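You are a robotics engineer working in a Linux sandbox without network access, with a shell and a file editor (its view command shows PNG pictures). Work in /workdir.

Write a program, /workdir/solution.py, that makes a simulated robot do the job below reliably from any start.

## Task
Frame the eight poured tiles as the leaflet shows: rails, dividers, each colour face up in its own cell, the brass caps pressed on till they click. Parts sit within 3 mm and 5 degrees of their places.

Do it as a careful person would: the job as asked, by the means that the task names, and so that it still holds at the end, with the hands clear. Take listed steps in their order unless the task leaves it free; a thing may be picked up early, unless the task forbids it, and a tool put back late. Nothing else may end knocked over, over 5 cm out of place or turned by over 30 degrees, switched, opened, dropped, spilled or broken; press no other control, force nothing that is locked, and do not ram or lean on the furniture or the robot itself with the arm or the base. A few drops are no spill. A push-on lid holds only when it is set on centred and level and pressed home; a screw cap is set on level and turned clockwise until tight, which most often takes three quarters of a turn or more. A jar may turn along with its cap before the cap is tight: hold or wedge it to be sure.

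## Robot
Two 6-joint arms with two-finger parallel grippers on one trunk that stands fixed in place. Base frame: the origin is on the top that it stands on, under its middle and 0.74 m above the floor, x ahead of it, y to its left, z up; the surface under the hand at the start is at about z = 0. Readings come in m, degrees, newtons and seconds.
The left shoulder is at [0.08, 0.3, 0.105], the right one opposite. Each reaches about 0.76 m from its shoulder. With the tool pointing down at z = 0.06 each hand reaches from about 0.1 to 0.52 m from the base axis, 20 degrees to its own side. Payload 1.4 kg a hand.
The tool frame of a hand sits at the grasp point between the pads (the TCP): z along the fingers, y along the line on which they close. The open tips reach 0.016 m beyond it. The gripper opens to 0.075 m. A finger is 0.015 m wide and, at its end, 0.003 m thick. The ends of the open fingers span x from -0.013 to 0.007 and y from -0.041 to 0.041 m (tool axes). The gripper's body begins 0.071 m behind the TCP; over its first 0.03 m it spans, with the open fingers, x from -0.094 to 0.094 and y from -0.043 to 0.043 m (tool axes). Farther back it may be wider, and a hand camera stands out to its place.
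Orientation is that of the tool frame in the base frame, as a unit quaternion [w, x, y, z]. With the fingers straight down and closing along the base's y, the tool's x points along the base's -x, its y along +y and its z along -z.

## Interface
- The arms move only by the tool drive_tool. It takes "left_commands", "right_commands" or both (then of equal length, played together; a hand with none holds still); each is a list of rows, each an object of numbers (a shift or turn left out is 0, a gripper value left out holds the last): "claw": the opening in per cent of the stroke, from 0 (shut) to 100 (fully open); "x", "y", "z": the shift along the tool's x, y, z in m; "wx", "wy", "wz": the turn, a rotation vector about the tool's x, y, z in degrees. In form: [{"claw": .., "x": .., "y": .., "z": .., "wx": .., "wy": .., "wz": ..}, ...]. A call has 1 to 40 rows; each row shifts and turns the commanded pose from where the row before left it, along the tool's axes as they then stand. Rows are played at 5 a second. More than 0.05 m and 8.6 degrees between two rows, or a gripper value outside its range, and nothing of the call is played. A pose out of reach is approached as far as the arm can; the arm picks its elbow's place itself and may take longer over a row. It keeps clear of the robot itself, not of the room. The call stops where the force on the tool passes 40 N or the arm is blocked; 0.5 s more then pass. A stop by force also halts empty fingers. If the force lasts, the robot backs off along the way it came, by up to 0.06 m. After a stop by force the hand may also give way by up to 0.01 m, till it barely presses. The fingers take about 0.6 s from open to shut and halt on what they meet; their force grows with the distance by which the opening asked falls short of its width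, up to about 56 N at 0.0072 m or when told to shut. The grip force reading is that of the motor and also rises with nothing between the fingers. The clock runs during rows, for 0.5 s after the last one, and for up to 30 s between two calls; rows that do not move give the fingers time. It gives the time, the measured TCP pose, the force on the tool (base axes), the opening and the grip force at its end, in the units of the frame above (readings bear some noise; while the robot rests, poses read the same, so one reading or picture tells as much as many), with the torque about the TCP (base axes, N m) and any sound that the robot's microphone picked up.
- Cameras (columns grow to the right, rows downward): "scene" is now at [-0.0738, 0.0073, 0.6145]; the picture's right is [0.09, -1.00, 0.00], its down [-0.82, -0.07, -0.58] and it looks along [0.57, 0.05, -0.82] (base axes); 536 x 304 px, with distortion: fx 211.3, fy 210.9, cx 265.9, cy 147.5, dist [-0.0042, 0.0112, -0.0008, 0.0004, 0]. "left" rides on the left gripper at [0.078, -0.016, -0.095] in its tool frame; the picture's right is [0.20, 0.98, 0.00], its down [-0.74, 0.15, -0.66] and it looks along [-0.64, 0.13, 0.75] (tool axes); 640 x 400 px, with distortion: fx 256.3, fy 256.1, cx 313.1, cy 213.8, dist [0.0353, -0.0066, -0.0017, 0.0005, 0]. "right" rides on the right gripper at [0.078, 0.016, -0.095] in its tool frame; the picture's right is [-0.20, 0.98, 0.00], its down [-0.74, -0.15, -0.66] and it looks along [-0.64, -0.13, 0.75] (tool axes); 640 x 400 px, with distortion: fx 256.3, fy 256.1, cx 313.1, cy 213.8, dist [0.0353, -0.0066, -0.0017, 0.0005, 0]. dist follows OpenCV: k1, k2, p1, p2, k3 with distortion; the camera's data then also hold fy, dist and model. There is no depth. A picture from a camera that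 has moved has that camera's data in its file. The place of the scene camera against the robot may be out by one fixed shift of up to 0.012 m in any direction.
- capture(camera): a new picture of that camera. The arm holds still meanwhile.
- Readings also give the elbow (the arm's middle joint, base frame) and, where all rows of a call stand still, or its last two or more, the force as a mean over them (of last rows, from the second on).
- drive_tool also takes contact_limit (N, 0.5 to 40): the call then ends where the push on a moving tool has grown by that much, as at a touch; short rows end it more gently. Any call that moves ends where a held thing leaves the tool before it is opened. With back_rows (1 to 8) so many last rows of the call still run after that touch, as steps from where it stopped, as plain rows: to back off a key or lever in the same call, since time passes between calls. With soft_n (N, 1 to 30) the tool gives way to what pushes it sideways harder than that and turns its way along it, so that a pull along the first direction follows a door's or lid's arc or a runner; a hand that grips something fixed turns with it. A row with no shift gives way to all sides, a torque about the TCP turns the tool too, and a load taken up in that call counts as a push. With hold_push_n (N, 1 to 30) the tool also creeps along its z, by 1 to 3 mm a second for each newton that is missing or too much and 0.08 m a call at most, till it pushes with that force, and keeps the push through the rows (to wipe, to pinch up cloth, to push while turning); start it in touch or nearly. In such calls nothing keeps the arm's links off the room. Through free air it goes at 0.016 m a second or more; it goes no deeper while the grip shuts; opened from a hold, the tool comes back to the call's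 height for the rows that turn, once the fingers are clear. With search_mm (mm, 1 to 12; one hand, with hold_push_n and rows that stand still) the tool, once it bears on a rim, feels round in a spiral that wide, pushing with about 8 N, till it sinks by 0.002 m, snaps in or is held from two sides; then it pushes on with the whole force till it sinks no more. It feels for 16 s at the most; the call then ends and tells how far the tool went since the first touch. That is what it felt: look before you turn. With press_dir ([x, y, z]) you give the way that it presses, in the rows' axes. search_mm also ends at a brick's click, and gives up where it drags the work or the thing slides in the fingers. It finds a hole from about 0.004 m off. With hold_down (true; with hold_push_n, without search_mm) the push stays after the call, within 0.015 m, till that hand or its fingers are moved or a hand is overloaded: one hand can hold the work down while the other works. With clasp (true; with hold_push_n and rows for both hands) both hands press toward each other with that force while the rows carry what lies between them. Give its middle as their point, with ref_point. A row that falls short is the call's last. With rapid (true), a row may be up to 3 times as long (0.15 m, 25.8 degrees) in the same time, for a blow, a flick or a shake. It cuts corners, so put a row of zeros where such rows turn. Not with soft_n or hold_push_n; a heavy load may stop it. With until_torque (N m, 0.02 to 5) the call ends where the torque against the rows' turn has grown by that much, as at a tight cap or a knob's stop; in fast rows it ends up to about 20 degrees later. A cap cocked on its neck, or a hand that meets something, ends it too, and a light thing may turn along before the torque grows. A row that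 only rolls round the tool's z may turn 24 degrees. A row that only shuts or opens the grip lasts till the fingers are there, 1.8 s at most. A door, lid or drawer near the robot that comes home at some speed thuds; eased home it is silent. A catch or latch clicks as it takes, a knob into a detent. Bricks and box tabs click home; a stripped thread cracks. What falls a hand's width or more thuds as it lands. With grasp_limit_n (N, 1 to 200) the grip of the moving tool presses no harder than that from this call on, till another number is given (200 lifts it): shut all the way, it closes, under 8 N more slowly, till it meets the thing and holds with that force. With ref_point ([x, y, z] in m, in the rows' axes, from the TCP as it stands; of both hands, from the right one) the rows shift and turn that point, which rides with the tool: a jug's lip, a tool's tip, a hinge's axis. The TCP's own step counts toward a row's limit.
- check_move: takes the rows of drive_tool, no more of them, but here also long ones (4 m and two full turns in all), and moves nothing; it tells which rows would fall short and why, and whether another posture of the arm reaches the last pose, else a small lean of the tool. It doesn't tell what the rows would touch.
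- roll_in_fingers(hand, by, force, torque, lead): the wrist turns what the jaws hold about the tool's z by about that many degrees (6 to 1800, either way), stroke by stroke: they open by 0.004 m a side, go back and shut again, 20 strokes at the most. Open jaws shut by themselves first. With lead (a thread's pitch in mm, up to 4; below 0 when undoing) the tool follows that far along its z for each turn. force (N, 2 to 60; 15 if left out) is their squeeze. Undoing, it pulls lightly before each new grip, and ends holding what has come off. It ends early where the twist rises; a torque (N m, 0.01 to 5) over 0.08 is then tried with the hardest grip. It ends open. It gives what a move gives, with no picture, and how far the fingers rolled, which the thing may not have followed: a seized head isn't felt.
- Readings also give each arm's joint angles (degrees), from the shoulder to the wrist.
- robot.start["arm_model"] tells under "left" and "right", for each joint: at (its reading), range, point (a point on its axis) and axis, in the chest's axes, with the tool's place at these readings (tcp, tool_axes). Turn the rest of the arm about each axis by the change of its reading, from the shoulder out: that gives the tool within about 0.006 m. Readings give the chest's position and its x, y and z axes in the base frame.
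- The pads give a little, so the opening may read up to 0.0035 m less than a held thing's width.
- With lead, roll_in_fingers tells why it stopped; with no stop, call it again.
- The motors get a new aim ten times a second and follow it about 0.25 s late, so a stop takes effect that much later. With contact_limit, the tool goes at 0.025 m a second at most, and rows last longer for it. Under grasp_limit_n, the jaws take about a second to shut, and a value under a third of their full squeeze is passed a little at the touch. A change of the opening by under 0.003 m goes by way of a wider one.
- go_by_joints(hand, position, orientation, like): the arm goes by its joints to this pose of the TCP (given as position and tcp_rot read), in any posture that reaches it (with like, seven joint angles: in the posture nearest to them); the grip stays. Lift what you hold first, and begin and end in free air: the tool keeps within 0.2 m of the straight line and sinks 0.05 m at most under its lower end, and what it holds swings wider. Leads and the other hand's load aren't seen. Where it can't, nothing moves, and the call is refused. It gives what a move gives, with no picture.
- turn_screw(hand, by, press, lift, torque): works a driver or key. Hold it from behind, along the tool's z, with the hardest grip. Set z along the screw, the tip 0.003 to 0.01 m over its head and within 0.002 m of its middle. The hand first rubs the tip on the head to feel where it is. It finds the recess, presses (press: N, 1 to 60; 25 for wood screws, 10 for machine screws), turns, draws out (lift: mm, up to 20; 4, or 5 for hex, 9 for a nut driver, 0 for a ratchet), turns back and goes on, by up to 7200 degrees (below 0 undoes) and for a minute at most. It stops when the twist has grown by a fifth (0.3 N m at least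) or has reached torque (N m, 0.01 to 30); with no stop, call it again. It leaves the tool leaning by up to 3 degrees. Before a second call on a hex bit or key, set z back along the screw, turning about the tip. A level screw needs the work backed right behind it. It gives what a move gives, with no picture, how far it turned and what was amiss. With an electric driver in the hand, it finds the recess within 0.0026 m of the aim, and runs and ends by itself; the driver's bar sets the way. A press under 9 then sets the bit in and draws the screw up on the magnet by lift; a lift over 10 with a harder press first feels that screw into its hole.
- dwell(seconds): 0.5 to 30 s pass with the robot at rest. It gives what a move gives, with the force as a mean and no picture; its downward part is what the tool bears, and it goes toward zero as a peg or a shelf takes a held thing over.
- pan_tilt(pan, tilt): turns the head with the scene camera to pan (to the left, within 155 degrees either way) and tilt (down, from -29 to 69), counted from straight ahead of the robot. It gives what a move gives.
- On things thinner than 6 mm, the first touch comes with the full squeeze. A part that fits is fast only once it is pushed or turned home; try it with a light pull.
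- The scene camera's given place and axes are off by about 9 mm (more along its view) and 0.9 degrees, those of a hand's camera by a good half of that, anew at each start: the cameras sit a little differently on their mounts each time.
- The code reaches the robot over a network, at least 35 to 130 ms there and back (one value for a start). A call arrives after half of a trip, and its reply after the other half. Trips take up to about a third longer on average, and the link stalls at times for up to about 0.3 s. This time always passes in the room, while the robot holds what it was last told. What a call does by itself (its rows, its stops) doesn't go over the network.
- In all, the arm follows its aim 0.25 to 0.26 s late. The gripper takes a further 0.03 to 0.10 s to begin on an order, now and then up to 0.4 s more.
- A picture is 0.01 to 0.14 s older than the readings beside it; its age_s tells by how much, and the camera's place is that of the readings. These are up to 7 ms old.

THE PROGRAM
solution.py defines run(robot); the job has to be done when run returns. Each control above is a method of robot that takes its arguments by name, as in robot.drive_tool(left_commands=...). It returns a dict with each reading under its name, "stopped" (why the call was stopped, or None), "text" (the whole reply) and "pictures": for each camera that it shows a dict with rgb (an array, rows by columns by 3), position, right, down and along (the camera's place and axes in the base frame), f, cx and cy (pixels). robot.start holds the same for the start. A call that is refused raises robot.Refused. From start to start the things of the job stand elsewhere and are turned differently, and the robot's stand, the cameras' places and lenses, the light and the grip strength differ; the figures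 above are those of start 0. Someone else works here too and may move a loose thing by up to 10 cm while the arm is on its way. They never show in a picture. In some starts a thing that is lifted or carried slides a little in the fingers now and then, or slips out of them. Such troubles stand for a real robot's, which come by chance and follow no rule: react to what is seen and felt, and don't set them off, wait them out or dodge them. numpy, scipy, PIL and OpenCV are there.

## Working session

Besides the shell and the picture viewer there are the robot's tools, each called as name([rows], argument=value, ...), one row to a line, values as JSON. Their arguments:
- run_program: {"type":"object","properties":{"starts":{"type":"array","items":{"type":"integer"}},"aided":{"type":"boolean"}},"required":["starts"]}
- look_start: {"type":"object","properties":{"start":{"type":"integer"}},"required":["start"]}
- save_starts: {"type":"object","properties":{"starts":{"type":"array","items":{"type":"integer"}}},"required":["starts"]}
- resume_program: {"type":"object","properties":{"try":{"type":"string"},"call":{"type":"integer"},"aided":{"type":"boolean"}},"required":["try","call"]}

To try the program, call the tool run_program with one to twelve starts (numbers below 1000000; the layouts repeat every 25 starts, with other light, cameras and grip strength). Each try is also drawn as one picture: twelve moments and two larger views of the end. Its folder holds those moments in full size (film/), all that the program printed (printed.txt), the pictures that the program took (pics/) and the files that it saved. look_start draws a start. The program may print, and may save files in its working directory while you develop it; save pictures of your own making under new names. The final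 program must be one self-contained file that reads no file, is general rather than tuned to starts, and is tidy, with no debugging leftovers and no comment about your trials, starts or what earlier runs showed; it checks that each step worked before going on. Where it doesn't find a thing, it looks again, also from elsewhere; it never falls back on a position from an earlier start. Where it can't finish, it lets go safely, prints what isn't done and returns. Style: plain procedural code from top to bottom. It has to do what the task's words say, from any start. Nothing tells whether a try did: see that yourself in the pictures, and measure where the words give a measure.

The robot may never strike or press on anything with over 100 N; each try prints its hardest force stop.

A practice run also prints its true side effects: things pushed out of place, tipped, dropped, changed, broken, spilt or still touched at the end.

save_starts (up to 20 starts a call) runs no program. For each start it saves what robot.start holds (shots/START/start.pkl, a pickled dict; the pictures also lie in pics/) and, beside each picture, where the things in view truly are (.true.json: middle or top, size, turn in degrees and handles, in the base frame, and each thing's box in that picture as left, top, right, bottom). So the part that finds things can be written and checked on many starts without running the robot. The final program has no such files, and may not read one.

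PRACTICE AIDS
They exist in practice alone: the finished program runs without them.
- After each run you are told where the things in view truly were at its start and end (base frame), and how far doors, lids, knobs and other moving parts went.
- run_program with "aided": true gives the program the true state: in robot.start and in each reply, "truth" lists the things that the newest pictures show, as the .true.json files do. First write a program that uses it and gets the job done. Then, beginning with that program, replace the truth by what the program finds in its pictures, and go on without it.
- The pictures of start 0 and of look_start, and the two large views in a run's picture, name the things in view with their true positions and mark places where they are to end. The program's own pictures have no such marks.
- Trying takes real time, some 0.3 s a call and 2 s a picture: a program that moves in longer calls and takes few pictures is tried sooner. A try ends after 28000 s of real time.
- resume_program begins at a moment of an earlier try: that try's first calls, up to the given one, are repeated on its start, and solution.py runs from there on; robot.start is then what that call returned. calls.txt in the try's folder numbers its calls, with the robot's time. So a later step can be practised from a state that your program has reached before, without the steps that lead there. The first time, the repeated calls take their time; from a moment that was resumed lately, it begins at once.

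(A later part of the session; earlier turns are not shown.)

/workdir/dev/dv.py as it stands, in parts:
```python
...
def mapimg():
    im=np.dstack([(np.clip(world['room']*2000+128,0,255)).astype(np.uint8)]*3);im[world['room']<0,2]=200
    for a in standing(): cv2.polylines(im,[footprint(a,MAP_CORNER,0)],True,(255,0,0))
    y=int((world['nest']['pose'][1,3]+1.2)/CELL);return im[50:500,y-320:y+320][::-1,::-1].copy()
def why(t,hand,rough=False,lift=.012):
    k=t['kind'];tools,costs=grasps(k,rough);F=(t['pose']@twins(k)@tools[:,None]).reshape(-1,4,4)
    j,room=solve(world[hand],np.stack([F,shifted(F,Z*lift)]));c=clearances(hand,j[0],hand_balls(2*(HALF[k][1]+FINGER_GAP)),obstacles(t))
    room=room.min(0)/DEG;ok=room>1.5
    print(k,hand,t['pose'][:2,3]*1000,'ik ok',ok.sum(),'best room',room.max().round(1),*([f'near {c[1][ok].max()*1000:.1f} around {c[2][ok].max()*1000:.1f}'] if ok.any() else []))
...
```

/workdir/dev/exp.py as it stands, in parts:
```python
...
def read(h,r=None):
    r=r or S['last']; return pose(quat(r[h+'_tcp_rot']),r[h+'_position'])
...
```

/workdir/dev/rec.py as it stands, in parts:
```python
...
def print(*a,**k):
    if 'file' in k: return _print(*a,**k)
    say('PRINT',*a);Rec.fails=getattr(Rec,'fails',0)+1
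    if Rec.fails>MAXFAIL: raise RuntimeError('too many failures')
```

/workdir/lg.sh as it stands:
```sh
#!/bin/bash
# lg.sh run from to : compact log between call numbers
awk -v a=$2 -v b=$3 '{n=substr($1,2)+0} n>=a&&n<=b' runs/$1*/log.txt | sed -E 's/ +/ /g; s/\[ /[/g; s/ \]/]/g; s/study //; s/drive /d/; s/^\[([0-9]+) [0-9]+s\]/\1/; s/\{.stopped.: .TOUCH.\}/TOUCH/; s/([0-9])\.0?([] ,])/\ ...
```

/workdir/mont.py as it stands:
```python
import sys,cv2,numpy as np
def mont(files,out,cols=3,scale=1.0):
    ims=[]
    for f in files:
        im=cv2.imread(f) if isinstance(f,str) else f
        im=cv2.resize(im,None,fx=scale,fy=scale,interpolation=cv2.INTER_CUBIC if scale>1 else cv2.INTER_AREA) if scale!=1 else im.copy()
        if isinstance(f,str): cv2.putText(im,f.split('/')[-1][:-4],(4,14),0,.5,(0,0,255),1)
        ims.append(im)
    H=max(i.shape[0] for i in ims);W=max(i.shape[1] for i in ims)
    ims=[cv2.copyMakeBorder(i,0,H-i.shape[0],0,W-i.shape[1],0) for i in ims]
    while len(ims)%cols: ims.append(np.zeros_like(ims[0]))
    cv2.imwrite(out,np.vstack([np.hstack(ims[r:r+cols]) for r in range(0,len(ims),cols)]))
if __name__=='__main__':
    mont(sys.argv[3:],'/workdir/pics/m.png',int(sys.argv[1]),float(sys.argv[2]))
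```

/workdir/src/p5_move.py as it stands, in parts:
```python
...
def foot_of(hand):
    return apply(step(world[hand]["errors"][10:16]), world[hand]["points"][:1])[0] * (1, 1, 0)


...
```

```bash
cd /workdir; ./lg.sh 022_start107 100 290 150
```

```text
102 l 0.84 cam 1 held 139:0.93:0.86 slid [0.4 0.3 0.3] off [-4.8 -2.4 21.2 0.7 0.3 -0.1] true z 41 t1 ['short divider:33:0.39']
103 dl 10 25.5 6 F [3.1, -0.5, 1.3] op 0.0207 TOUCH
104 dl 9 22.9 6 F [-1, -0.1, -0.1] op 0.0207 TOUCH
105 l 0.86 cam 0.5 held 136:0.91:0.86 slid [0.4 0.4 0.3] off [-5.6 -4.1 18.9 0.3 0.3 -0.4] true z 39 t1 ['short divider:35:0.37']
105 WIGGLE 3.4
106 dl 26 7.3 20 F [1.5, 0.8, 8.4] op 0.0207 
107 dl 8 20.5 6 F [-2.2, -0.7, -0.1] op 0.0207 TOUCH
108 dl 9 23.1 6 F [-5.2, 0.3, -0.2] op 0.0207 TOUCH
109 l 0.77 cam 0.1 held 136:0.94:0.89 slid [0.5 0.6 0.7] off [-2.7 -3.1 19.2 0.3 1.1 -0.1] true z 39 t2 ['long rail:133:0.46', 'short divider:32:0.31'
114 l 0.81 cam 0.6 held 136:0.97:0.95 slid [0 -0 0] off [-3.3 1.7 20.2 0.6 0.2 -0.2] true z 40 t1 ['short divider:30:0.33']
115 dl 10 25.1 6 F [-3.2, 0.8, 0.3] op 0.0207 TOUCH
116 dl 9 22.6 6 F [-2.7, -0.2, 0.3] op 0.0207 TOUCH
117 l 0.85 cam 0.4 held 136:0.97:0.95 slid [-0.1 -0.1 -0.1] off [-3.9 0.8 19 0.2 -0.1 0.1] true z 39 t1 ['short divider:32:0.25']
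117 WIGGLE 3.6
118 dl 26 5.8 20 F [-1.9, 0.2, 0.1] op 0.0207 
119 dl 7 17 6 F [-0.2, 0, 2] op 0.0207 
120 l 0.84 cam 0.6 held 123:0.97:0.92 slid [-0.2 -0.6 -0.2] off [0.4 -1.4 0.1 0.1 0.1 0] true z 19 t1 ['short divider:24:0.12']
126 l 0.92 cam 1 
126 SITS True 230 0.99 0.98 0.88 [-0.1 -0.3 0 -0 -0.1 -0.1] true z 19 t0
126 === BRING long rail [-69 0]
126 plan long rail [399 80] l c0.6 p15 
129 l 0.92 cam 0.8 
132 l 0.91 cam 0.7 
134 dl 3 10.8 12 F [0.3, 0.1, 1] op 0.0301 
135 pinch [-68.2 -0.6 31.7] op [0.021, 0.032]
137 l 0.90 cam 0.6 held 162:0.67:0.45 slid [-0.3 -0.6 -0.4] 
139 l 0.95 cam 1 held 164:0.62:0.34 slid [0.2 0.1 0.1] off [0.4 2.2 33.2 0.3 -0.1 -0.5] true z 52 t179 
141 l 0.94 cam 0.8 held 162:0.57:0.29 slid [0.4 0.1 0.1] off [0.3 -0.3 23.2 0.3 0 0.4] true z 42 t180 
141 l 0.95 cam 0 held 167:0.78:0.58 slid [0.1 -0.3 0] off [1.1 -8 21.4 3.7 -1.4 0.9] true z 42 t180 
141 REFIT long rail 0.57 0.78 [-7 0.5 3.7 -1.6 3.3 0]
142 dl 12 30.6 6 F [-2, 1.3, 0.9] op 0.021 TOUCH
143 dl 9 22.5 6 F [-1.9, 1, 1.2] op 0.021 TOUCH
144 l 0.93 cam 0.3 held 169:0.68:0.62 slid [-0.3 -0.9 -0.5] off [-0.1 -8 15.6 1.6 -0.8 0.9] true z 36 t179 
144 WIGGLE 3.0
145 dl 25 10.1 20 F [0.7, -0.1, 13.6] op 0.021 
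146 dl 8 18.7 6 F [1.4, -1, 2.7] op 0.021 TOUCH
147 dl 8 21.5 6 F [-0.1, 0.3, 2] op 0.021 TOUCH
148 l 0.93 cam 0.3 held 142:0.63:0.62 slid [1.1 4.1 3.5] off [-0.1 -6.1 14.1 2 0 0.1] true z 33 t179 
151 l 0.92 cam 0.6 held 134:0.69:0.60 slid [-0.2 -0.7 -0.3] off [-1 0.8 21.3 0.8 0.1 -0.2] true z 39 t178 
152 dl 10 26.2 6 F [-1.3, -0.1, 0] op 0.021 TOUCH
153 dl 3 7.8 6 F [-0.6, 0.3, -0.2] op 0.021 TOUCH
154 l 0.93 cam 0.3 held 124:0.63:0.64 slid [0.6 1.5 1.2] off [-0.2 -0 2.7 1.2 -0.2 -0] true z 21 t179 ['short divider:28:0.46']
154 WIGGLE 3.2
155 dl 24 5.6 20 F [1.3, 0.6, 5.9] op 0.021 TOUCH
156 dl 3 6.1 6 F [-3, 1.9, 1.6] op 0.021 TOUCH
157 dl 3 6.2 6 F [-2.9, 1.2, 0.5] op 0.021 TOUCH
158 l 0.93 cam 0.8 held 107:0.60:0.66 slid [0.2 0.8 0.8] off [-0.1 -0.3 2.1 1.4 -0.1 0.1] true z 20 t179 
164 l 0.94 cam 1.1 
164 SITS True 185 0.84 0.8 0.33 [-0.5 0.6 -0 0 -0 0] true z 19 t180
164 === BRING short rail [0 133]
164 plan short rail [105 -68] l c1.5 p-0 
167 l 0.86 cam 1.5 
170 l 0.86 cam 0.5 
172 dl 3 10.8 12 F [0.1, -3, 3.9] op 0.0331 
173 pinch [-13.4 -1.3 11.7] op [0.0208, 0.032]
175 l 0.93 cam 0.4 held 137:0.93:0.97 slid [0.9 -0.4 -0.4] 
177 l 0.98 cam 1.7 held 139:0.82:0.62 slid [0 -0.1 -0.1] off [2.1 -2.5 25 -0.1 -0.1 -0.1] true z 45 t0 
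179 l 0.97 cam 0.2 held 143:0.66:0.54 slid [0 -0.1 0] off [0.7 0.7 16 0.4 0 0.1] true z 36 t0 
180 dl 8 20 6 F [0.2, -0.1, 0.7] op 0.0208 TOUCH
181 dl 3 7.8 6 F [1.9, -0.7, 1.4] op 0.0208 TOUCH
182 l 0.95 cam 0.4 held 147:0.95:0.93 slid [1.4 -0.1 -0.6] off [-0.9 0.5 4.4 0.3 -0.8 -0.1] true z 25 t0 
182 WIGGLE 3.0
183 dl 22 3.9 20 F [-2.9, 1.5, 2.8] op 0.0208 
184 dl 3 4.9 6 F [-1.8, 1.1, 0.6] op 0.0208 TOUCH
185 dl 3 6.8 6 F [-0.5, -0.1, 0.8] op 0.0208 TOUCH
186 l 0.98 cam 0.4 held 160:0.93:0.97 slid [0.1 -0.1 0.1] off [-1.3 0.9 3.3 -0.2 0.6 0.1] true z 23 t2 
189 l 0.98 cam 0.2 held 160:0.89:0.70 slid [-0.6 -0 0.3] off [1.6 0.1 16.3 -0.2 0.7 0.1] true z 36 t2 
190 dl 8 20.3 6 F [-1.4, 1.4, 0.6] op 0.0208 TOUCH
191 dl 3 6.9 6 F [2.9, 0, 2.7] op 0.0208 TOUCH
192 l 0.98 cam 0.4 held 145:0.95:0.91 slid [0.8 -0.1 0.7] off [-1.2 0.2 3.2 0.2 1.2 -0.1] true z 23 t2 
192 WIGGLE 3.2
193 dl 25 4.3 20 F [-3.5, 0.1, 6.7] op 0.0208 
194 dl 3 4 6 F [-2.4, 0.1, 1] op 0.0208 TOUCH
195 dl 3 6.7 6 F [-0.1, 0.5, 1.5] op 0.0208 TOUCH
196 l 0.94 cam 0.3 held 158:0.93:0.97 slid [0.5 0.2 1.5] off [-1.9 0.4 2.8 -0.6 1.1 0.2] true z 22 t3 
199 l 0.97 cam 0.2 held 149:0.85:0.54 slid [-1 -0.3 1] off [3 1.4 17.1 0.2 1.2 0.2] true z 36 t2 
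200 dl 8 20.6 6 F [-0.8, 0, 0.1] op 0.0208 TOUCH
201 dl 7 18.5 6 F [-2.7, 1.7, -0.4] op 0.0208 TOUCH
202 l 0.94 cam 0.3 held 148:0.69:0.63 slid [-0.1 -0.3 -0.4] off [3.3 1.4 14.6 0.2 0.1 0.1] true z 34 t0 
202 WIGGLE 3.4
203 dl 25 5.2 20 F [4.1, -0.4, 9.9] op 0.0208 
204 dl 6 15.3 6 F [-3.7, 0.6, 1.3] op 0.0208 TOUCH
205 dl 7 17.2 6 F [-0.5, 0, -0.6] op 0.0208 TOUCH
206 l 0.92 cam 0.6 held 147:0.71:0.79 slid [-0.9 -0.1 0.7] off [0.6 1.3 12.7 0.6 0.5 0.1] true z 32 t0 
206 WIGGLE 3.4
207 dl 25 4.3 20 F [-3.5, 1.2, -0.3] op 0.0208 
208 dl 5 12.3 6 F [1.2, 0.9, 2.3] op 0.0208 TOUCH
209 dl 4 9.3 6 F [1.2, -0.1, 1.1] op 0.0208 TOUCH
210 l 0.90 cam 0.3 held 149:0.91:0.76 slid [-0.1 0.2 0.2] off [1 0.3 5.2 0.2 0.4 -0] true z 25 t0 
210 WIGGLE 3.4
211 dl 24 4.2 20 F [3.8, -0.8, 5.6] op 0.0208 
212 dl 3 5.6 6 F [-2.8, 1.3, 0.7] op 0.0208 TOUCH
213 dl 3 6.8 6 F [1.9, -0.4, 1.8] op 0.0208 TOUCH
214 l 0.93 cam 0.2 held 140:0.86:0.59 slid [0.1 0.3 2.2] off [0.2 0.3 3.1 -0.2 2.4 0.1] true z 22 t2 
214 WIGGLE 3.4
215 dl 29 4.6 20 F [-0.3, -1, 7.7] op 0.0208 
216 dl 3 4.1 6 F [-3.7, 0, 1.6] op 0.0208 TOUCH
217 dl 3 6.6 6 F [-3.1, 1, -0.2] op 0.0208 TOUCH
218 l 0.95 cam 0.2 held 130:0.89:0.68 slid [0.1 0.3 2.9] off [0.3 0 3.3 0.4 2.6 0] true z 22 t3 
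221 l 0.94 cam 0.5 held 138:0.93:0.95 slid [0.1 -0.2 0.2] off [-0.1 -0.4 16.2 0.3 0.5 0.1] true z 35 t0 
222 dl 8 20 6 F [-2.7, 0.3, 0] op 0.0208 TOUCH
223 dl 4 9.7 6 F [-1.3, 0.5, 0.9] op 0.0208 TOUCH
224 dl 4 8.3 6 F [-1.2, 0.4, 0.7] op 0.0208 TOUCH
225 l 0.94 cam 0.8 held 130:0.92:0.71 slid [0.1 0.3 2.4] off [-0.1 -0.2 4.1 0.2 2.6 0.1] true z 23 t2 
225 WIGGLE 3.6
226 dl 30 4.7 20 F [-1.5, 0.9, 9.8] op 0.0208 
227 dl 3 4.9 6 F [-0.8, 0.1, 3] op 0.0208 TOUCH
228 dl 3 7.5 6 F [-1.5, 1.1, 1.8] op 0.0208 TOUCH
229 l 0.94 cam 0.2 held 121:0.95:0.86 slid [0.2 0.4 3] off [-0.3 -0.2 4 -0.4 2.5 0.1] true z 23 t3 
233 l 0.94 cam 0.6 held 128:0.88:0.94 slid [0 -0 0] off [-0.6 0.1 16.6 0 0.3 -0.4] true z 35 t1 
234 dl 8 20.3 6 F [1.4, -0.1, 2.2] op 0.0208 TOUCH
235 dl 4 10.2 6 F [0.6, 0.5, 1.9] op 0.0208 TOUCH
236 l 0.94 cam 0.1 held 130:0.91:0.97 slid [0.2 -0.1 0.5] off [-0.1 0.1 6.4 0.2 0.6 -0.2] true z 25 t0 
236 WIGGLE 3.8
237 dl 27 4 20 F [-0.6, 2.2, 10.1] op 0.0212 
238 dl 3 6.7 6 F [-1.7, 0.2, 3.6] op 0.0212 TOUCH
239 dl 3 7.9 6 F [-2.3, 1.7, 3.1] op 0.0212 TOUCH
240 l 0.94 cam 0.2 held 124:0.94:0.86 slid [0.3 0.3 2.8] off [-0.3 -0.2 4.4 -0.1 2.7 0.1] true z 22 t3 
240 WIGGLE 3.8
241 dl 33 4.3 20 F [-2.5, 1.3, 9.3] op 0.0212 
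242 dl 3 5.3 6 F [-1.4, 1.4, 2] op 0.0212 TOUCH
243 dl 3 8 6 F [-3, 1.3, 1.4] op 0.0212 TOUCH
244 l 0.93 cam 0.3 held 114:0.97:0.94 slid [0.4 0.4 3.1] off [-0.4 -0.5 4.6 -0.3 2.5 0.3] true z 23 t2 
247 l 0.93 cam 0.6 held 117:0.88:0.92 slid [-0.4 -0.3 -0.5] off [0.2 -1.7 16.3 -0.5 0 0.1] true z 34 t1 
248 dl 8 19.9 6 F [1.8, -0.3, 2] op 0.0212 TOUCH
249 dl 7 18.6 6 F [-0.7, 1.1, -0.6] op 0.0212 TOUCH
250 l 0.95 cam 0.3 held 117:0.97:0.97 slid [-0.1 0 -0.1] off [0.8 -2.6 15.3 -0.6 -0.4 -0] true z 33 t1 
250 WIGGLE 4.0
251 dl 29 4.8 20 F [-2, -0.4, -1] op 0.0212 
252 dl 6 15 6 F [0.2, -0.4, 1.8] op 0.0212 TOUCH
253 dl 4 9.5 6 F [0, 0.5, 0.5] op 0.0212 TOUCH
254 l 0.93 cam 0.6 held 115:0.91:0.86 slid [0.5 0.3 1.5] off [-0 -0.1 5 0.3 1.8 0.4] true z 23 t2 
254 WIGGLE 4.0
255 dl 32 3.8 20 F [-0.3, -0.8, 11.6] op 0.0212 
256 dl 3 5.6 6 F [-2.6, 2.1, 0.9] op 0.0212 TOUCH
257 dl 3 8 6 F [-1.6, -0.3, 0] op 0.0212 TOUCH
258 l 0.93 cam 0.3 held 107:0.82:0.94 slid [0.2 0.7 2.2] off [-0.4 0 4.4 -0 2.2 -0.1] true z 23 t2 
261 l 0.92 cam 0.5 held 109:0.93:0.94 slid [-0.1 -0 0.1] off [-0.7 1.3 15.6 -0.1 0.6 -0] true z 34 t1 
262 dl 8 19.7 6 F [-0.4, 0.3, -0.6] op 0.0212 TOUCH
263 dl 4 9.2 6 F [1.4, 0.1, 0.8] op 0.0212 TOUCH
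264 l 0.94 cam 0.8 held 104:0.80:0.78 slid [0.3 0.1 1.5] off [-0.8 0.3 5.3 -0 1.6 -0] true z 24 t2 
264 WIGGLE 4.2
265 dl 32 3.8 20 F [-2.2, 0.6, 12.2] op 0.0212 
266 dl 3 5.8 6 F [-1.8, 0.4, 5.2] op 0.0212 TOUCH
267 dl 3 7.7 6 F [-0.6, 0.4, 3] op 0.0212 TOUCH
268 l 0.93 cam 0.6 held 99:0.91:0.94 slid [0.1 0.5 1.8] off [-0 0.1 4.8 0.5 1.7 -0.2] true z 23 t2 
271 l 0.94 cam 0.4 held 101:0.92:0.94 slid [-0.2 -0 -0.1] off [-0.3 1.2 16.4 0.2 0.3 0.2] true z 35 t1 
272 dl 8 19.8 6 F [-1.2, 0.7, 0.2] op 0.0212 TOUCH
273 dl 4 8.8 6 F [-0.2, -0.4, 1.8] op 0.0212 TOUCH
274 l 0.93 cam 0.1 held 96:0.76:0.67 slid [-0.6 -0.3 -0] off [0.4 0.4 6.2 0.2 0 0.2] true z 24 t1 
274 WIGGLE 4.4
275 dl 30 3.4 20 F [-3, 2.3, 5.6] op 0.0212 
276 dl 4 6.9 6 F [-1.5, -0.2, 1.8] op 0.0212 TOUCH
277 dl 4 9.1 6 F [-1.4, 0.6, 2.2] op 0.0212 TOUCH
278 l 0.95 cam 0.4 held 96:0.76:0.69 slid [-0.1 -0.1 0.2] off [0.9 0.4 6.4 -0.7 -0.1 -0.2] true z 24 t2 
279 PRINT Trying again: the short rail does not go in
282 l 0.92 cam 0.9 held 96:0.93:0.97 slid [-0 0 0] 
283 dl 8 34 8 F [-1.9, -0.6, -0.6] op 0.0212 TOUCH
284 dl 2 7.9 8 F [-4.6, 0.3, -1.4] op 0.0212 TOUCH
286 === BRING short rail [0 133]
286 plan short rail [486 224] l c0.3 p15 
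289 l 0.94 cam 0.5 
```

View /workdir/runs/022_start107/film.png

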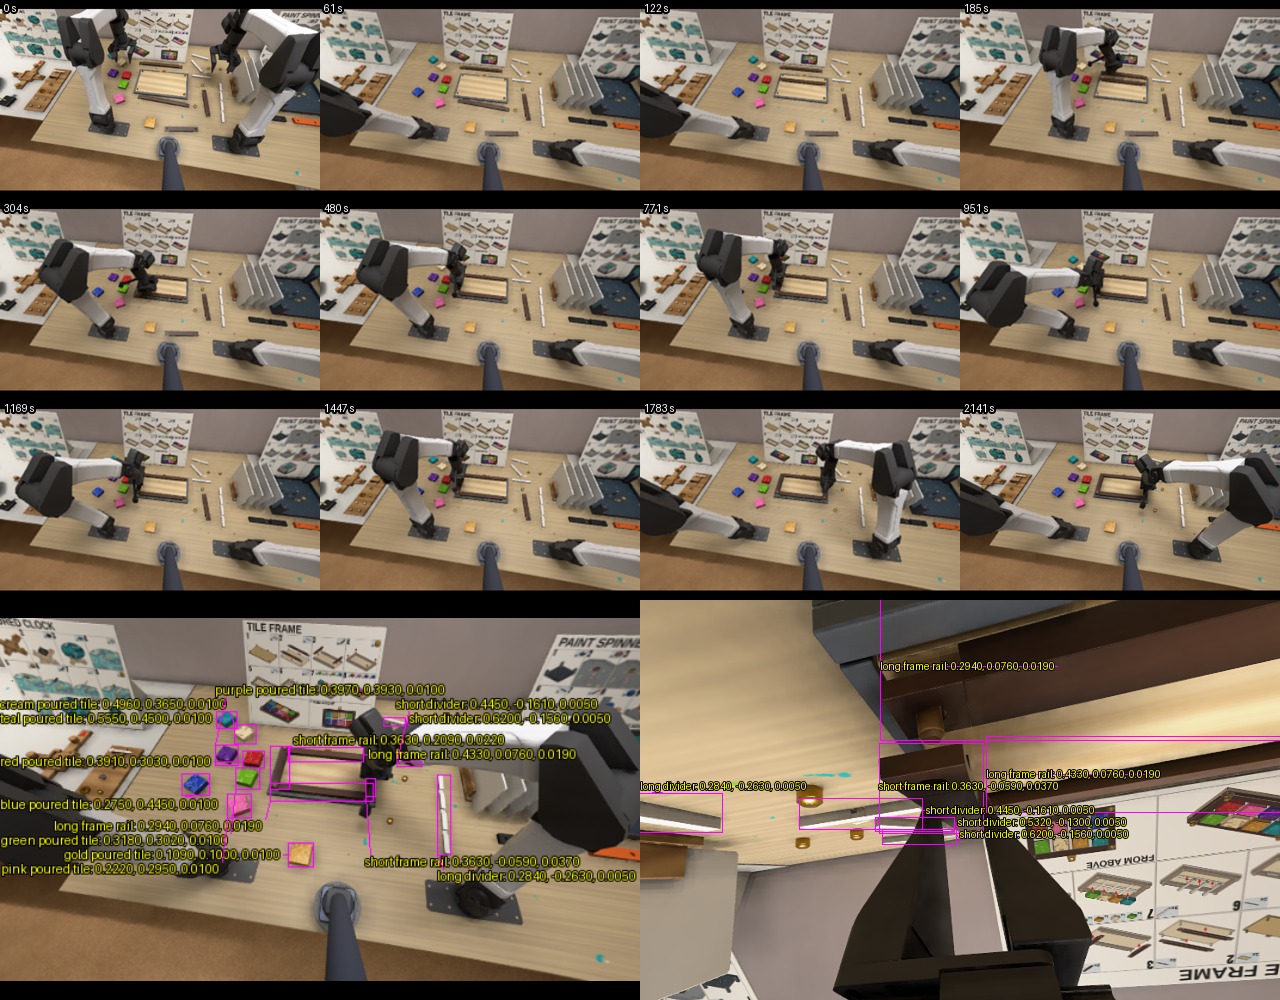

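```bash
cd /workdir; export OPENBLAS_NUM_THREADS=1; ./lg.sh 022_start107 28 62 150; echo; ./lg.sh 022_start103 66 88 150; ls runs/022_start103/v00[78]*.jpg runs/022_start107/v00[345]*.jpg
```

```text
28 r 0.97 cam 3 
28 === BRING long rail [69 0]
28 plan long rail [247 43] r c0.4 p20 
31 r 0.96 cam 4.3 
34 r 0.96 cam 0.4 
36 dr 3 11.4 12 F [-0.6, -0.4, 0.7] op 0.0331 
37 dr 1 0.8 12 F [-1.4, -1.2, -0.1] op 0.0331 
38 pinch [-64.3 0.3 39.5] op [0.0749, 0.0211]
40 r 0.94 cam 1 held 155:0.99:0.98 slid [-0.8 -0.2 -0.2] 
41 PRINT Trying again: the long rail slipped out
42 === BRING long rail [69 0]
42 SEARCH long rail [437.54 69.12 52.64]
45 l 0.96 cam 0.6 
47 s 0.98 cam 0.7 
47 s 0.99 cam 0.3 
47 plan long rail [514 100] l c0.6 p15 
50 l 0.95 cam 0.9 
53 l 0.94 cam 2 
55 dl 3 11.1 12 F [1.6, 0.3, 0.4] op 0.0331 
56 pinch [-66.3 2 31.1] op [0.0206, 0.032]
58 l 0.93 cam 0.3 held 172:0.98:0.93 slid [0.7 -0.4 -0.2] 
60 l 0.85 cam 0.6 held 195:0.79:0.73 slid [-0.3 0.8 0.8] off [5.8 -2.4 31.4 0.8 -0.8 1.3] true z 38 t8 

68 r 0.99 cam 0.9 
68 SITS True 228 0.99 0.97 0.93 [0 0.2 -0 -0 -0 0.1] true z 19 t0
68 === BRING long rail [-69 0]
68 plan long rail [509 61] l c0.6 p15 
72 l 0.95 cam 2.1 
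75 l 0.96 cam 0.9 
77 dl 3 11.7 12 F [1.2, -0.5, 0.7] op 0.0334 
78 pinch [-67.4 2 32.5] op [0.0208, 0.0745]
80 l 0.90 cam 1 held 137:0.95:0.84 slid [-1.5 0.1 -0.1] 
81 PRINT Trying again: the long rail slipped out
82 === BRING long rail [-69 0]
82 SEARCH long rail [298.12 30.8 54.54]
84 l 0.96 cam 1.1 
84 l 0.96 cam 0.1 
84 plan long rail [749 -435] NONE 
84 PEER [749.29 -434.58 6.01]
84 plan long rail [749 -435] NONE 
84 PEER [749.29 -434.58 6.01]
87 r 0.97 cam 2.8 
87 plan long rail [749 -435] NONE 
87 PEER [749.29 -434.58 6.01]
87 plan long rail [749 -435] NONE 
87 PEER [749.29 -434.58 6.01]
87 MAKEROOM long rail
87 plan long rail [749 -435] NONE 
87 plan long rail [749 -435] NONE 
87 plan long rail [749 -435] NONE 
87 PRINT Trying again: there is no way to take the long rail
87 === BRING long rail [-69 0]
87 plan long rail [749 -435] NONE 
87 PEER [749.29 -434.58 6.01]
87 plan long rail [749 -435] NONE 
87 PEER [749.29 -434.58 6.01]
87 plan long rail [749 -435] NONE 
87 PEER [749.29 -434.58 6.01]
87 plan long rail [749 -435] NONE 
87 PEER [749.29 -434.58 6.01]
87 MAKEROOM long rail
87 plan long rail [749 -435] NONE 
87 plan long rail [749 -435] NONE 
87 plan long rail [749 -435] NONE 
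87 PRINT Trying again: there is no way to take the long rail
87 === BRING long rail [-69 0]
87 plan long rail [749 -435] NONE 
87 PEER [749.29 -434.58 6.01]
runs/022_start103/v0072.jpg
runs/022_start103/v0075.jpg
runs/022_start103/v0080.jpg
runs/022_start103/v0084.jpg
runs/022_start103/v0087.jpg
runs/022_start103/v0089.jpg
runs/022_start107/v0031.jpg
runs/022_start107/v0034.jpg
runs/022_start107/v0040.jpg
runs/022_start107/v0045.jpg
runs/022_start107/v0047.jpg
runs/022_start107/v0050.jpg
runs/022_start107/v0053.jpg
runs/022_start107/v0058.jpg
```

```bash
cd /workdir; export OPENBLAS_NUM_THREADS=1; ./lg.sh 022_start108 190 290 150 | grep -v " d[lr] "; ls runs/022_start108/state*
```

```text
194 r 0.97 cam 0.4 
194 SITS True 72 1 0.97 0.89 [-0.2 -0.1 -0 -0 -0 0.1] true z 19 t0
194 === BRING cap [69 133]
194 plan cap [330 -160] l c0.8 p25 
198 l 0.99 cam 0.9 
201 l 0.96 cam 1.2 ['cap:20:0.05']
201 PRINT Trying again: the cap is not under the fingers
202 === BRING cap [69 133]
202 SEARCH cap [330.05 -160.39 6.53]
205 r 0.95 cam 0.8 
207 s 0.97 cam 0.9 
207 s 0.97 cam 0.4 
207 plan cap [500 -188] r c1.9 p40 
210 r 0.99 cam 0.4 
213 r 1.00 cam 0.6 
216 pinch [2.1 0.2 15.5] op [0.027, 0.0149]
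218 r 0.99 cam 0.6 held 10:1.00:0.75 slid [-0.8 -0.4 -0] 
220 r 0.95 cam 1.8 held 10:0.80:0.75 slid [-0.1 -0 -0] off [-0.4 1.3 23.4 -0 -0.2 -0.1] 
222 r 0.96 cam 0.4 held 10:1.00:0.75 slid [-0.2 -0.1 -0.1] off [0.1 -0.3 10.8 -0.2 -0.1 0.2] 
226 r 0.95 cam 0.4 held 8:1.00:0.75 slid [-0.2 -0.1 -0.1] off [0.8 -0 3.7 -0.1 -0.3 0.1] 
231 r 0.94 cam 0.6 
231 SITS True 19 0.58 0.57 0.75 [0.3 0.2 0.1 -0 -0 -0.3] 
231 === BRING cap [69 -133]
231 plan cap [567 -162] r c0.8 p30 
234 r 0.94 cam 1 
237 r 0.97 cam 0.9 
240 pinch [1.5 0.6 15.7] op [0.027, 0.0152]
242 r 0.96 cam 0.6 held 11:1.00:0.86 slid [-1.3 -0.6 -0.1] 
244 r 0.88 cam 1.2 held 10:1.00:0.86 slid [-0.2 -0.1 -0] off [-1.2 0.5 21.3 -0.2 0.3 0.6] ['gold:38:0.37']
246 r 0.90 cam 0.6 held 10:0.90:0.86 slid [-0.1 -0.1 -0] off [1.2 0.2 12.5 0.1 -0.5 0] 
249 r 0.92 cam 0.6 held 7:0.71:0.83 slid [0 0 0.2] off [0.4 -0.1 6.9 0.1 -0.3 0] 
249 WIGGLE 3.0
253 r 0.91 cam 0.3 held 9:0.89:0.67 slid [-0.1 -0 0.1] off [1.1 0 0.8 -0.3 0.1 -0.3] 
257 r 0.90 cam 1.1 ['gold:37:0.41']
257 SITS True 21 0.81 0.71 0.74 [0.6 0.2 0.1 -0 0 0.1] 
257 === BRING cap [-69 133]
257 plan cap [544 -327] r c1.4 p40 
260 r 0.98 cam 0.7 
263 r 0.98 cam 0.8 
266 pinch [1.2 0.3 15.2] op [0.027, 0.0147]
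268 r 0.99 cam 0.5 held 9:0.89:0.67 slid [-0.5 -0.3 0] 
270 r 0.90 cam 0.3 held 9:1.00:0.67 slid [-0.1 -0.1 -0] off [1.1 -0.3 18.8 -0.4 -0 -0.3] 
272 r 0.94 cam 0.8 held 9:1.00:0.67 slid [-0 0 -0.1] off [1 -0.6 11.4 0.1 -0.3 -0] 
276 r 0.94 cam 0.7 held 7:1.00:0.67 slid [-0.2 -0.1 -0.2] off [0.5 0.6 2.1 0.4 -0.3 0.1] 
281 r 0.95 cam 0.6 
281 SITS True 19 0.79 0.58 0.76 [0.5 0.4 0.1 0 -0 0.1] 
281 === BRING cap [-69 -133]
281 plan cap [656 -16] NONE 
281 PEER [655.92 -16.32 6.5]
284 l 0.80 cam 0.5 
284 plan cap [656 -16] NONE 
284 PEER [655.92 -16.32 6.5]
286 l 0.93 cam 1.1 
286 plan cap [656 -16] NONE 
286 PEER [655.92 -16.33 6.5]
289 r 1.00 cam 0.3 
289 plan cap [656 -16] NONE 
289 PEER [655.92 -16.33 6.5]
runs/022_start108/state_0028_bring.pkl
runs/022_start108/state_0039_set.pkl
runs/022_start108/state_0053_bring.pkl
runs/022_start108/state_0064_set.pkl
runs/022_start108/state_0077_bring.pkl
runs/022_start108/state_0089_set.pkl
runs/022_start108/state_0151_bring.pkl
runs/022_start108/state_0163_set.pkl
runs/022_start108/state_0194_bring.pkl
runs/022_start108/state_0202_bring.pkl
runs/022_start108/state_0218_set.pkl
runs/022_start108/state_0231_bring.pkl
runs/022_start108/state_0242_set.pkl
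runs/022_start108/state_0257_bring.pkl
runs/022_start108/state_0268_set.pkl
runs/022_start108/state_0281_bring.pkl
runs/022_start108/state_0291_bring.pkl
runs/022_start108/state_0302_bring.pkl
runs/022_start108/state_0311_bring.pkl
runs/022_start108/state_0320_bring.pkl
runs/022_start108/state_0329_bring.pkl
runs/022_start108/state_0338_bring.pkl
runs/022_start108/state_0348_bring.pkl
runs/022_start108/state_0359_end.pkl
```

```bash
cd /workdir; export OPENBLAS_NUM_THREADS=1; cat > t.py <<'E'
exec(open('dev/dv.py').read())
n,w=pickle.load(open('runs/022_start108/state_0359_end.pkl','rb'));world.update(w)
t=[t for t in world['things'] if t['kind']=='cap' and t['state']=='loose'][0]
print(world['nest']['pose'][:3,3],foot_of('left'),foot_of('right'))
for h in HANDS: why(t,h,True,.008)
cv2.imwrite('pics/map.png',mapimg())
ims=[cv2.imread(f'runs/022_start108/v{n:04d}.jpg') for n in (284,286,289,291)]
mont(ims,'pics/m.png',2,1)
ims=[cv2.imread(f) for f in ('runs/022_start103/v0084.jpg','runs/022_start107/v0045.jpg','runs/022_start107/v0050.jpg','runs/022_start107/v0058.jpg')]
mont(ims,'pics/m2.png',2,1)
E
python3 t.py
```

```text
[0.36 0.03 0.01] [0.06 0.3  0.  ] [ 0.08 -0.31  0.  ]
cap left [655.94 -16.33] ik ok 17 best room 6.8 near 99.7 around -56.0
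cap right [655.94 -16.33] ik ok 56 best room 12.1 near 71.7 around -51.6
```

View /workdir/pics/m.png

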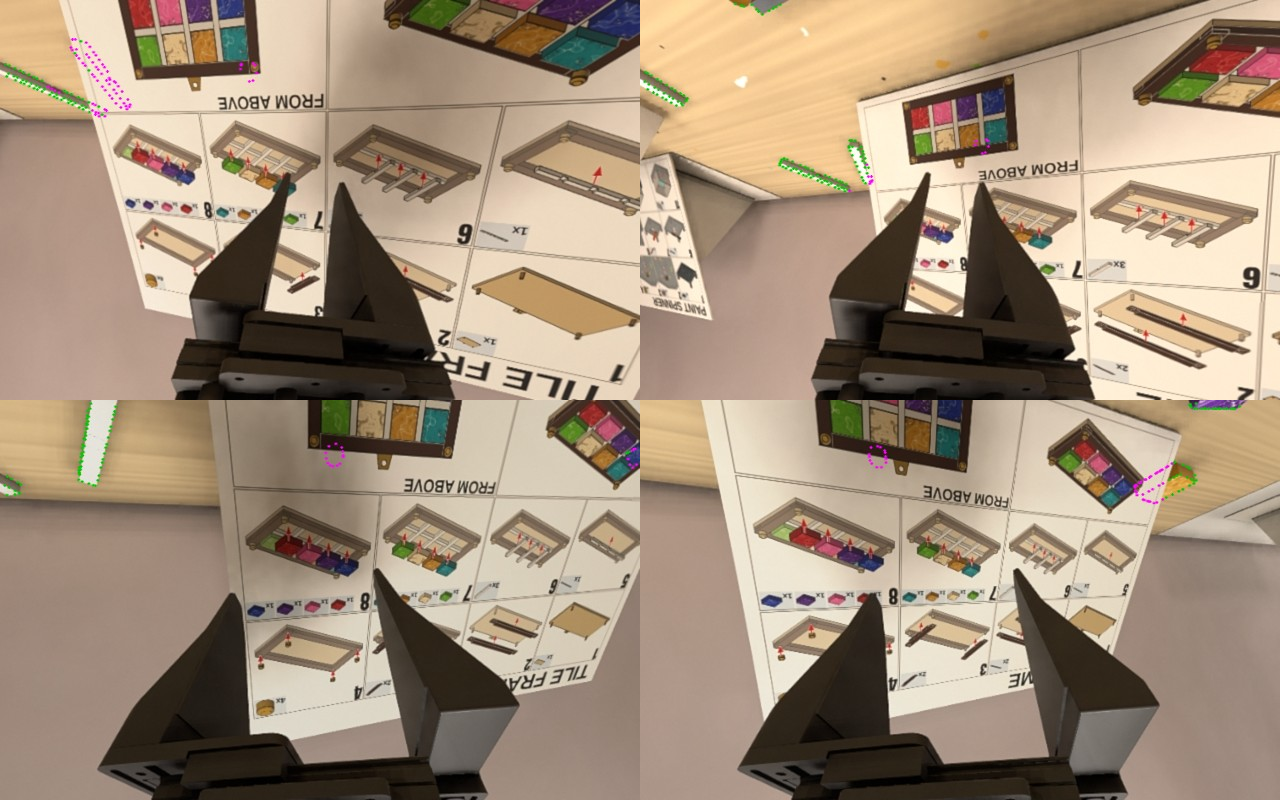

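View /workdir/pics/map.png

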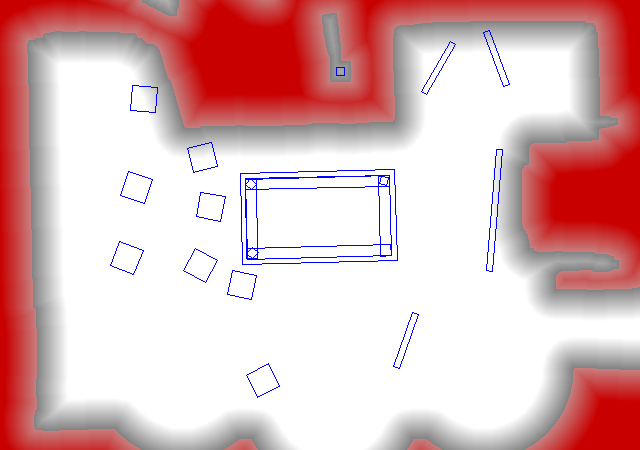

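View /workdir/pics/m2.png

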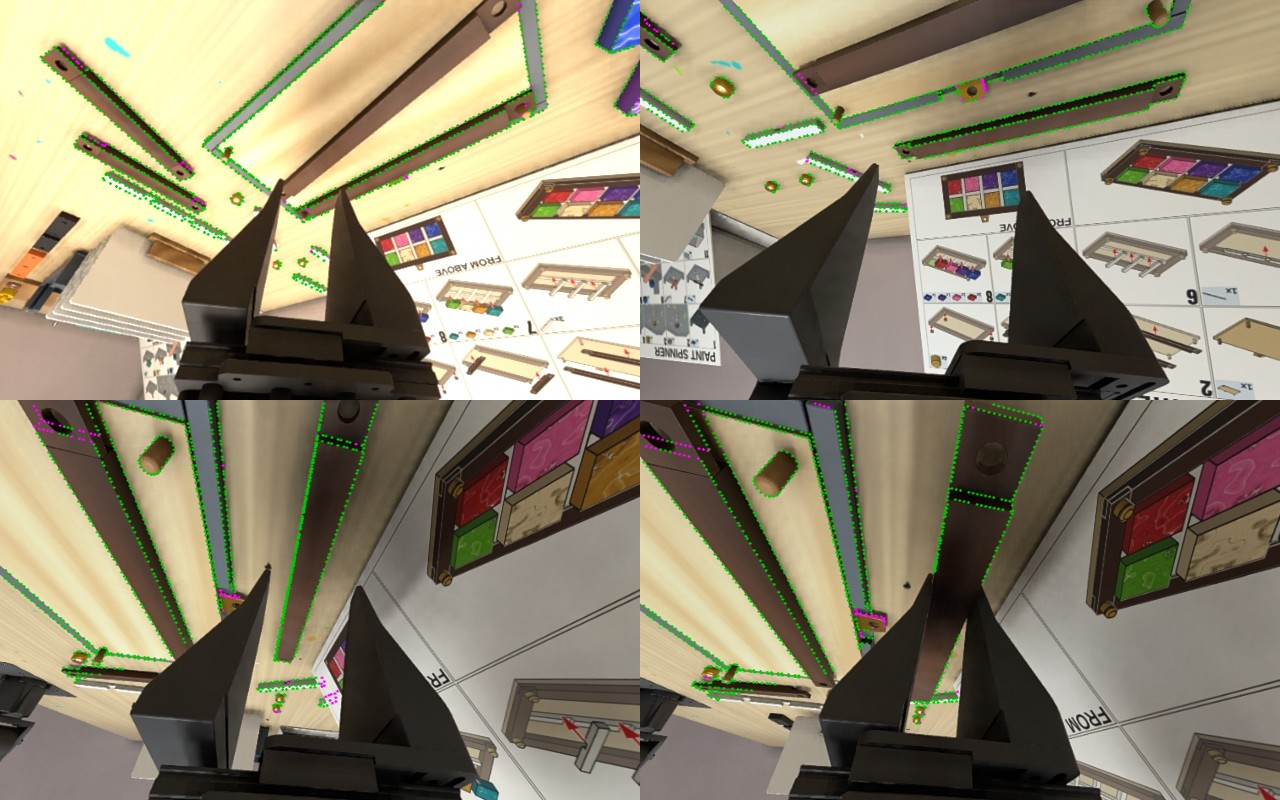

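```bash
cd /workdir; export OPENBLAS_NUM_THREADS=1; cat dev/ed.py; grep -n "fit_alone\|view_over\|find_lost\|take_stock\|resting_pose\|lost(\|loose(" src/*.py | cut -c1-150; ./lg.sh 022_start105 466 480 170; ./lg.sh 022_start109 608 620 170; python3 - <<'E'
import pickle
v,w=pickle.load(open('/workdir/runs/022_start107/view_0137.pkl','rb'))
print([t for t in v['truth']][:3])
E
```

```text
def sub(f,*pairs):
    f='/workdir/src/'+[n for n in sorted(__import__('os').listdir('/workdir/src')) if n.startswith(f)][0] if len(f)==2 else f
    s=open(f).read()
    for a,b in zip(pairs[::2],pairs[1::2]):
        assert s.count(a)==1,(f,a,s.count(a))
        s=s.replace(a,b)
    open(f,'w').write(s)
def redef(f,name,text):
    import re
    f='/workdir/src/'+[n for n in sorted(__import__('os').listdir('/workdir/src')) if n.startswith(f)][0]
    s=open(f).read();a=s.index('def '+name+'(');m=re.search(r'\n\n\n(?=\S)',s[a:]);b=a+m.start() if m else len(s.rstrip())
    open(f,'w').write(s[:a]+text.strip('\n')+s[b:] if text else s[:a]+s[b+3:])
src/p2_shapes.py:237:def fit_alone(view, solids, frame, others, doubt, stages):
src/p2_shapes.py:266:        tool, count, share = fit_alone(view, tips, tool, [palm], np.diag(spread(8, 0.3) ** 2), stages)
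src/p3_filter.py:262:        fits = [fit_alone(view, shape, start, others, doubt / 6, stages) for start in starts]
src/p4_find.py:140:def lost(kind=None):
src/p4_find.py:144:def resting_pose(kind, frame):
src/p4_find.py:152:def find_lost(view, area):
src/p4_find.py:154:    count, camera = len(lost()), camera_pose(view)
src/p4_find.py:155:    found = [(score, frame, kind) for kind in KIND_COLOUR if lost(kind) for score, frame in spot(view, kind, area)]
src/p4_find.py:161:        if lost(kind) and free and whole and np.median(room_at(points)) > -0.025 - 2 * HALF[kind][1]:
src/p4_find.py:162:            level = resting_pose(kind, frame)
src/p4_find.py:164:            fitted, samples, share = fit_alone(view, SHAPES[kind], inverse(camera) @ level, bodies_in(view),
src/p4_find.py:167:                lay(lost(kind)[0], camera @ fitted, 6, 0.003 / HALF[kind][0] / DEG)
src/p4_find.py:168:    return len(lost()) < count
src/p6_survey.py:5:def view_over(hand, point, distance, across):
src/p6_survey.py:20:    joints = view_over(hand, point, distance, np.zeros(3))
src/p6_survey.py:23:        take_stock(look(hand))
src/p6_survey.py:43:def take_stock(view):
src/p6_survey.py:50:        if find_lost(view, kit_area()):
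src/p6_survey.py:59:    return take_stock(look("scene"))
src/p6_survey.py:99:    count, area = len(lost(kind)), kit_area()
src/p6_survey.py:107:        if len(lost(kind)) < count:
src/p8_skills.py:38:    take_stock(look(plan["hand"]))
src/p8_skills.py:301:        joints = view_over(hand, thing["pose"][:3, 3], 0.11, thing["pose"][:3, 1])
src/p8_skills.py:304:    view = take_stock(look(hand))
src/p9_run.py:5:def loose(kind):
src/p9_run.py:33:    if lost(kind):
src/p9_run.py:34:        search(kind, lost(kind)[0]["pose"][:3, 3])
src/p9_run.py:35:    if not loose(kind):
src/p9_run.py:37:    thing = min(loose(kind), key=lambda thing: min(make_plan(thing, place)["cost"], 20) - 30 * (
468 l 0.86 cam 0.4 
470 dl 4 14.5 12 F [1.2, -0.3, 3.1] op 0.0608 
471 pinch [1.3 0.5 17.2] op [0.0506, 0.0749]
473 l 0.00 cam 0 held 79:0.29:0.37 slid [0 0 -0] ['cream:79:0.29']
473 REFIT cream 0.29 0.29 [0 0 0 0 0 0]
473 PRINT Trying again: the cream is not seen in the fingers
476 l 0.00 cam 0 held 79:0.43:0.52 slid [-0.1 0.1 -0.4] ['cream:79:0.43']
477 dl 8 34.6 8 F [-4.4, 0.2, -0.4] op 0.0508 TOUCH
478 dl 2 6.2 8 F [3.1, 0.4, 0] op 0.0505 TOUCH
480 === BRING cream [32 -32]
480 plan cream [634 330] l c1.3 p35 
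610 l 0.95 cam 0.9 
613 l 0.93 cam 0.6 
615 dl 3 8.9 12 F [-0.2, 0.5, 0.2] op 0.0607 
616 dl 2 2.4 12 F [-0.2, -0.5, 1.2] op 0.0607 {'left hand out of reach, approached as far as the arm can': "row 2 (row 2: the arm would meet the robot's body; short by 0.
616 PRINT Trying again: the fingers did not get down around the blue
617 === BRING blue [-32 96]
617 plan blue [156 219] l c2.7 p5 
620 l 0.90 cam 0.7 
[{'name': 'long frame rail', 'centre': [0.432, 0.075, 0.019], 'size': [0.288, 0.022, 0.012], 'yaw': -90.0, 'tilt': 0, 'foot_top_z': [0.013, 0.025]}, {'name': 'short frame rail', 'centre': [0.1, -0.054, 0.006], 'size': [0.16, 0.022, 0.012], 'yaw': 97.0, 'tilt': 0, 'foot_top_z': [0.0, 0.012]}, {'name': 'long frame rail', 'centre': [0.395, 0.081, 0.051], 'size': [0.288, 0.022, 0.012], 'yaw': -91.0, 'tilt': 180, 'foot_top_z': [0.045, 0.057]}]
```

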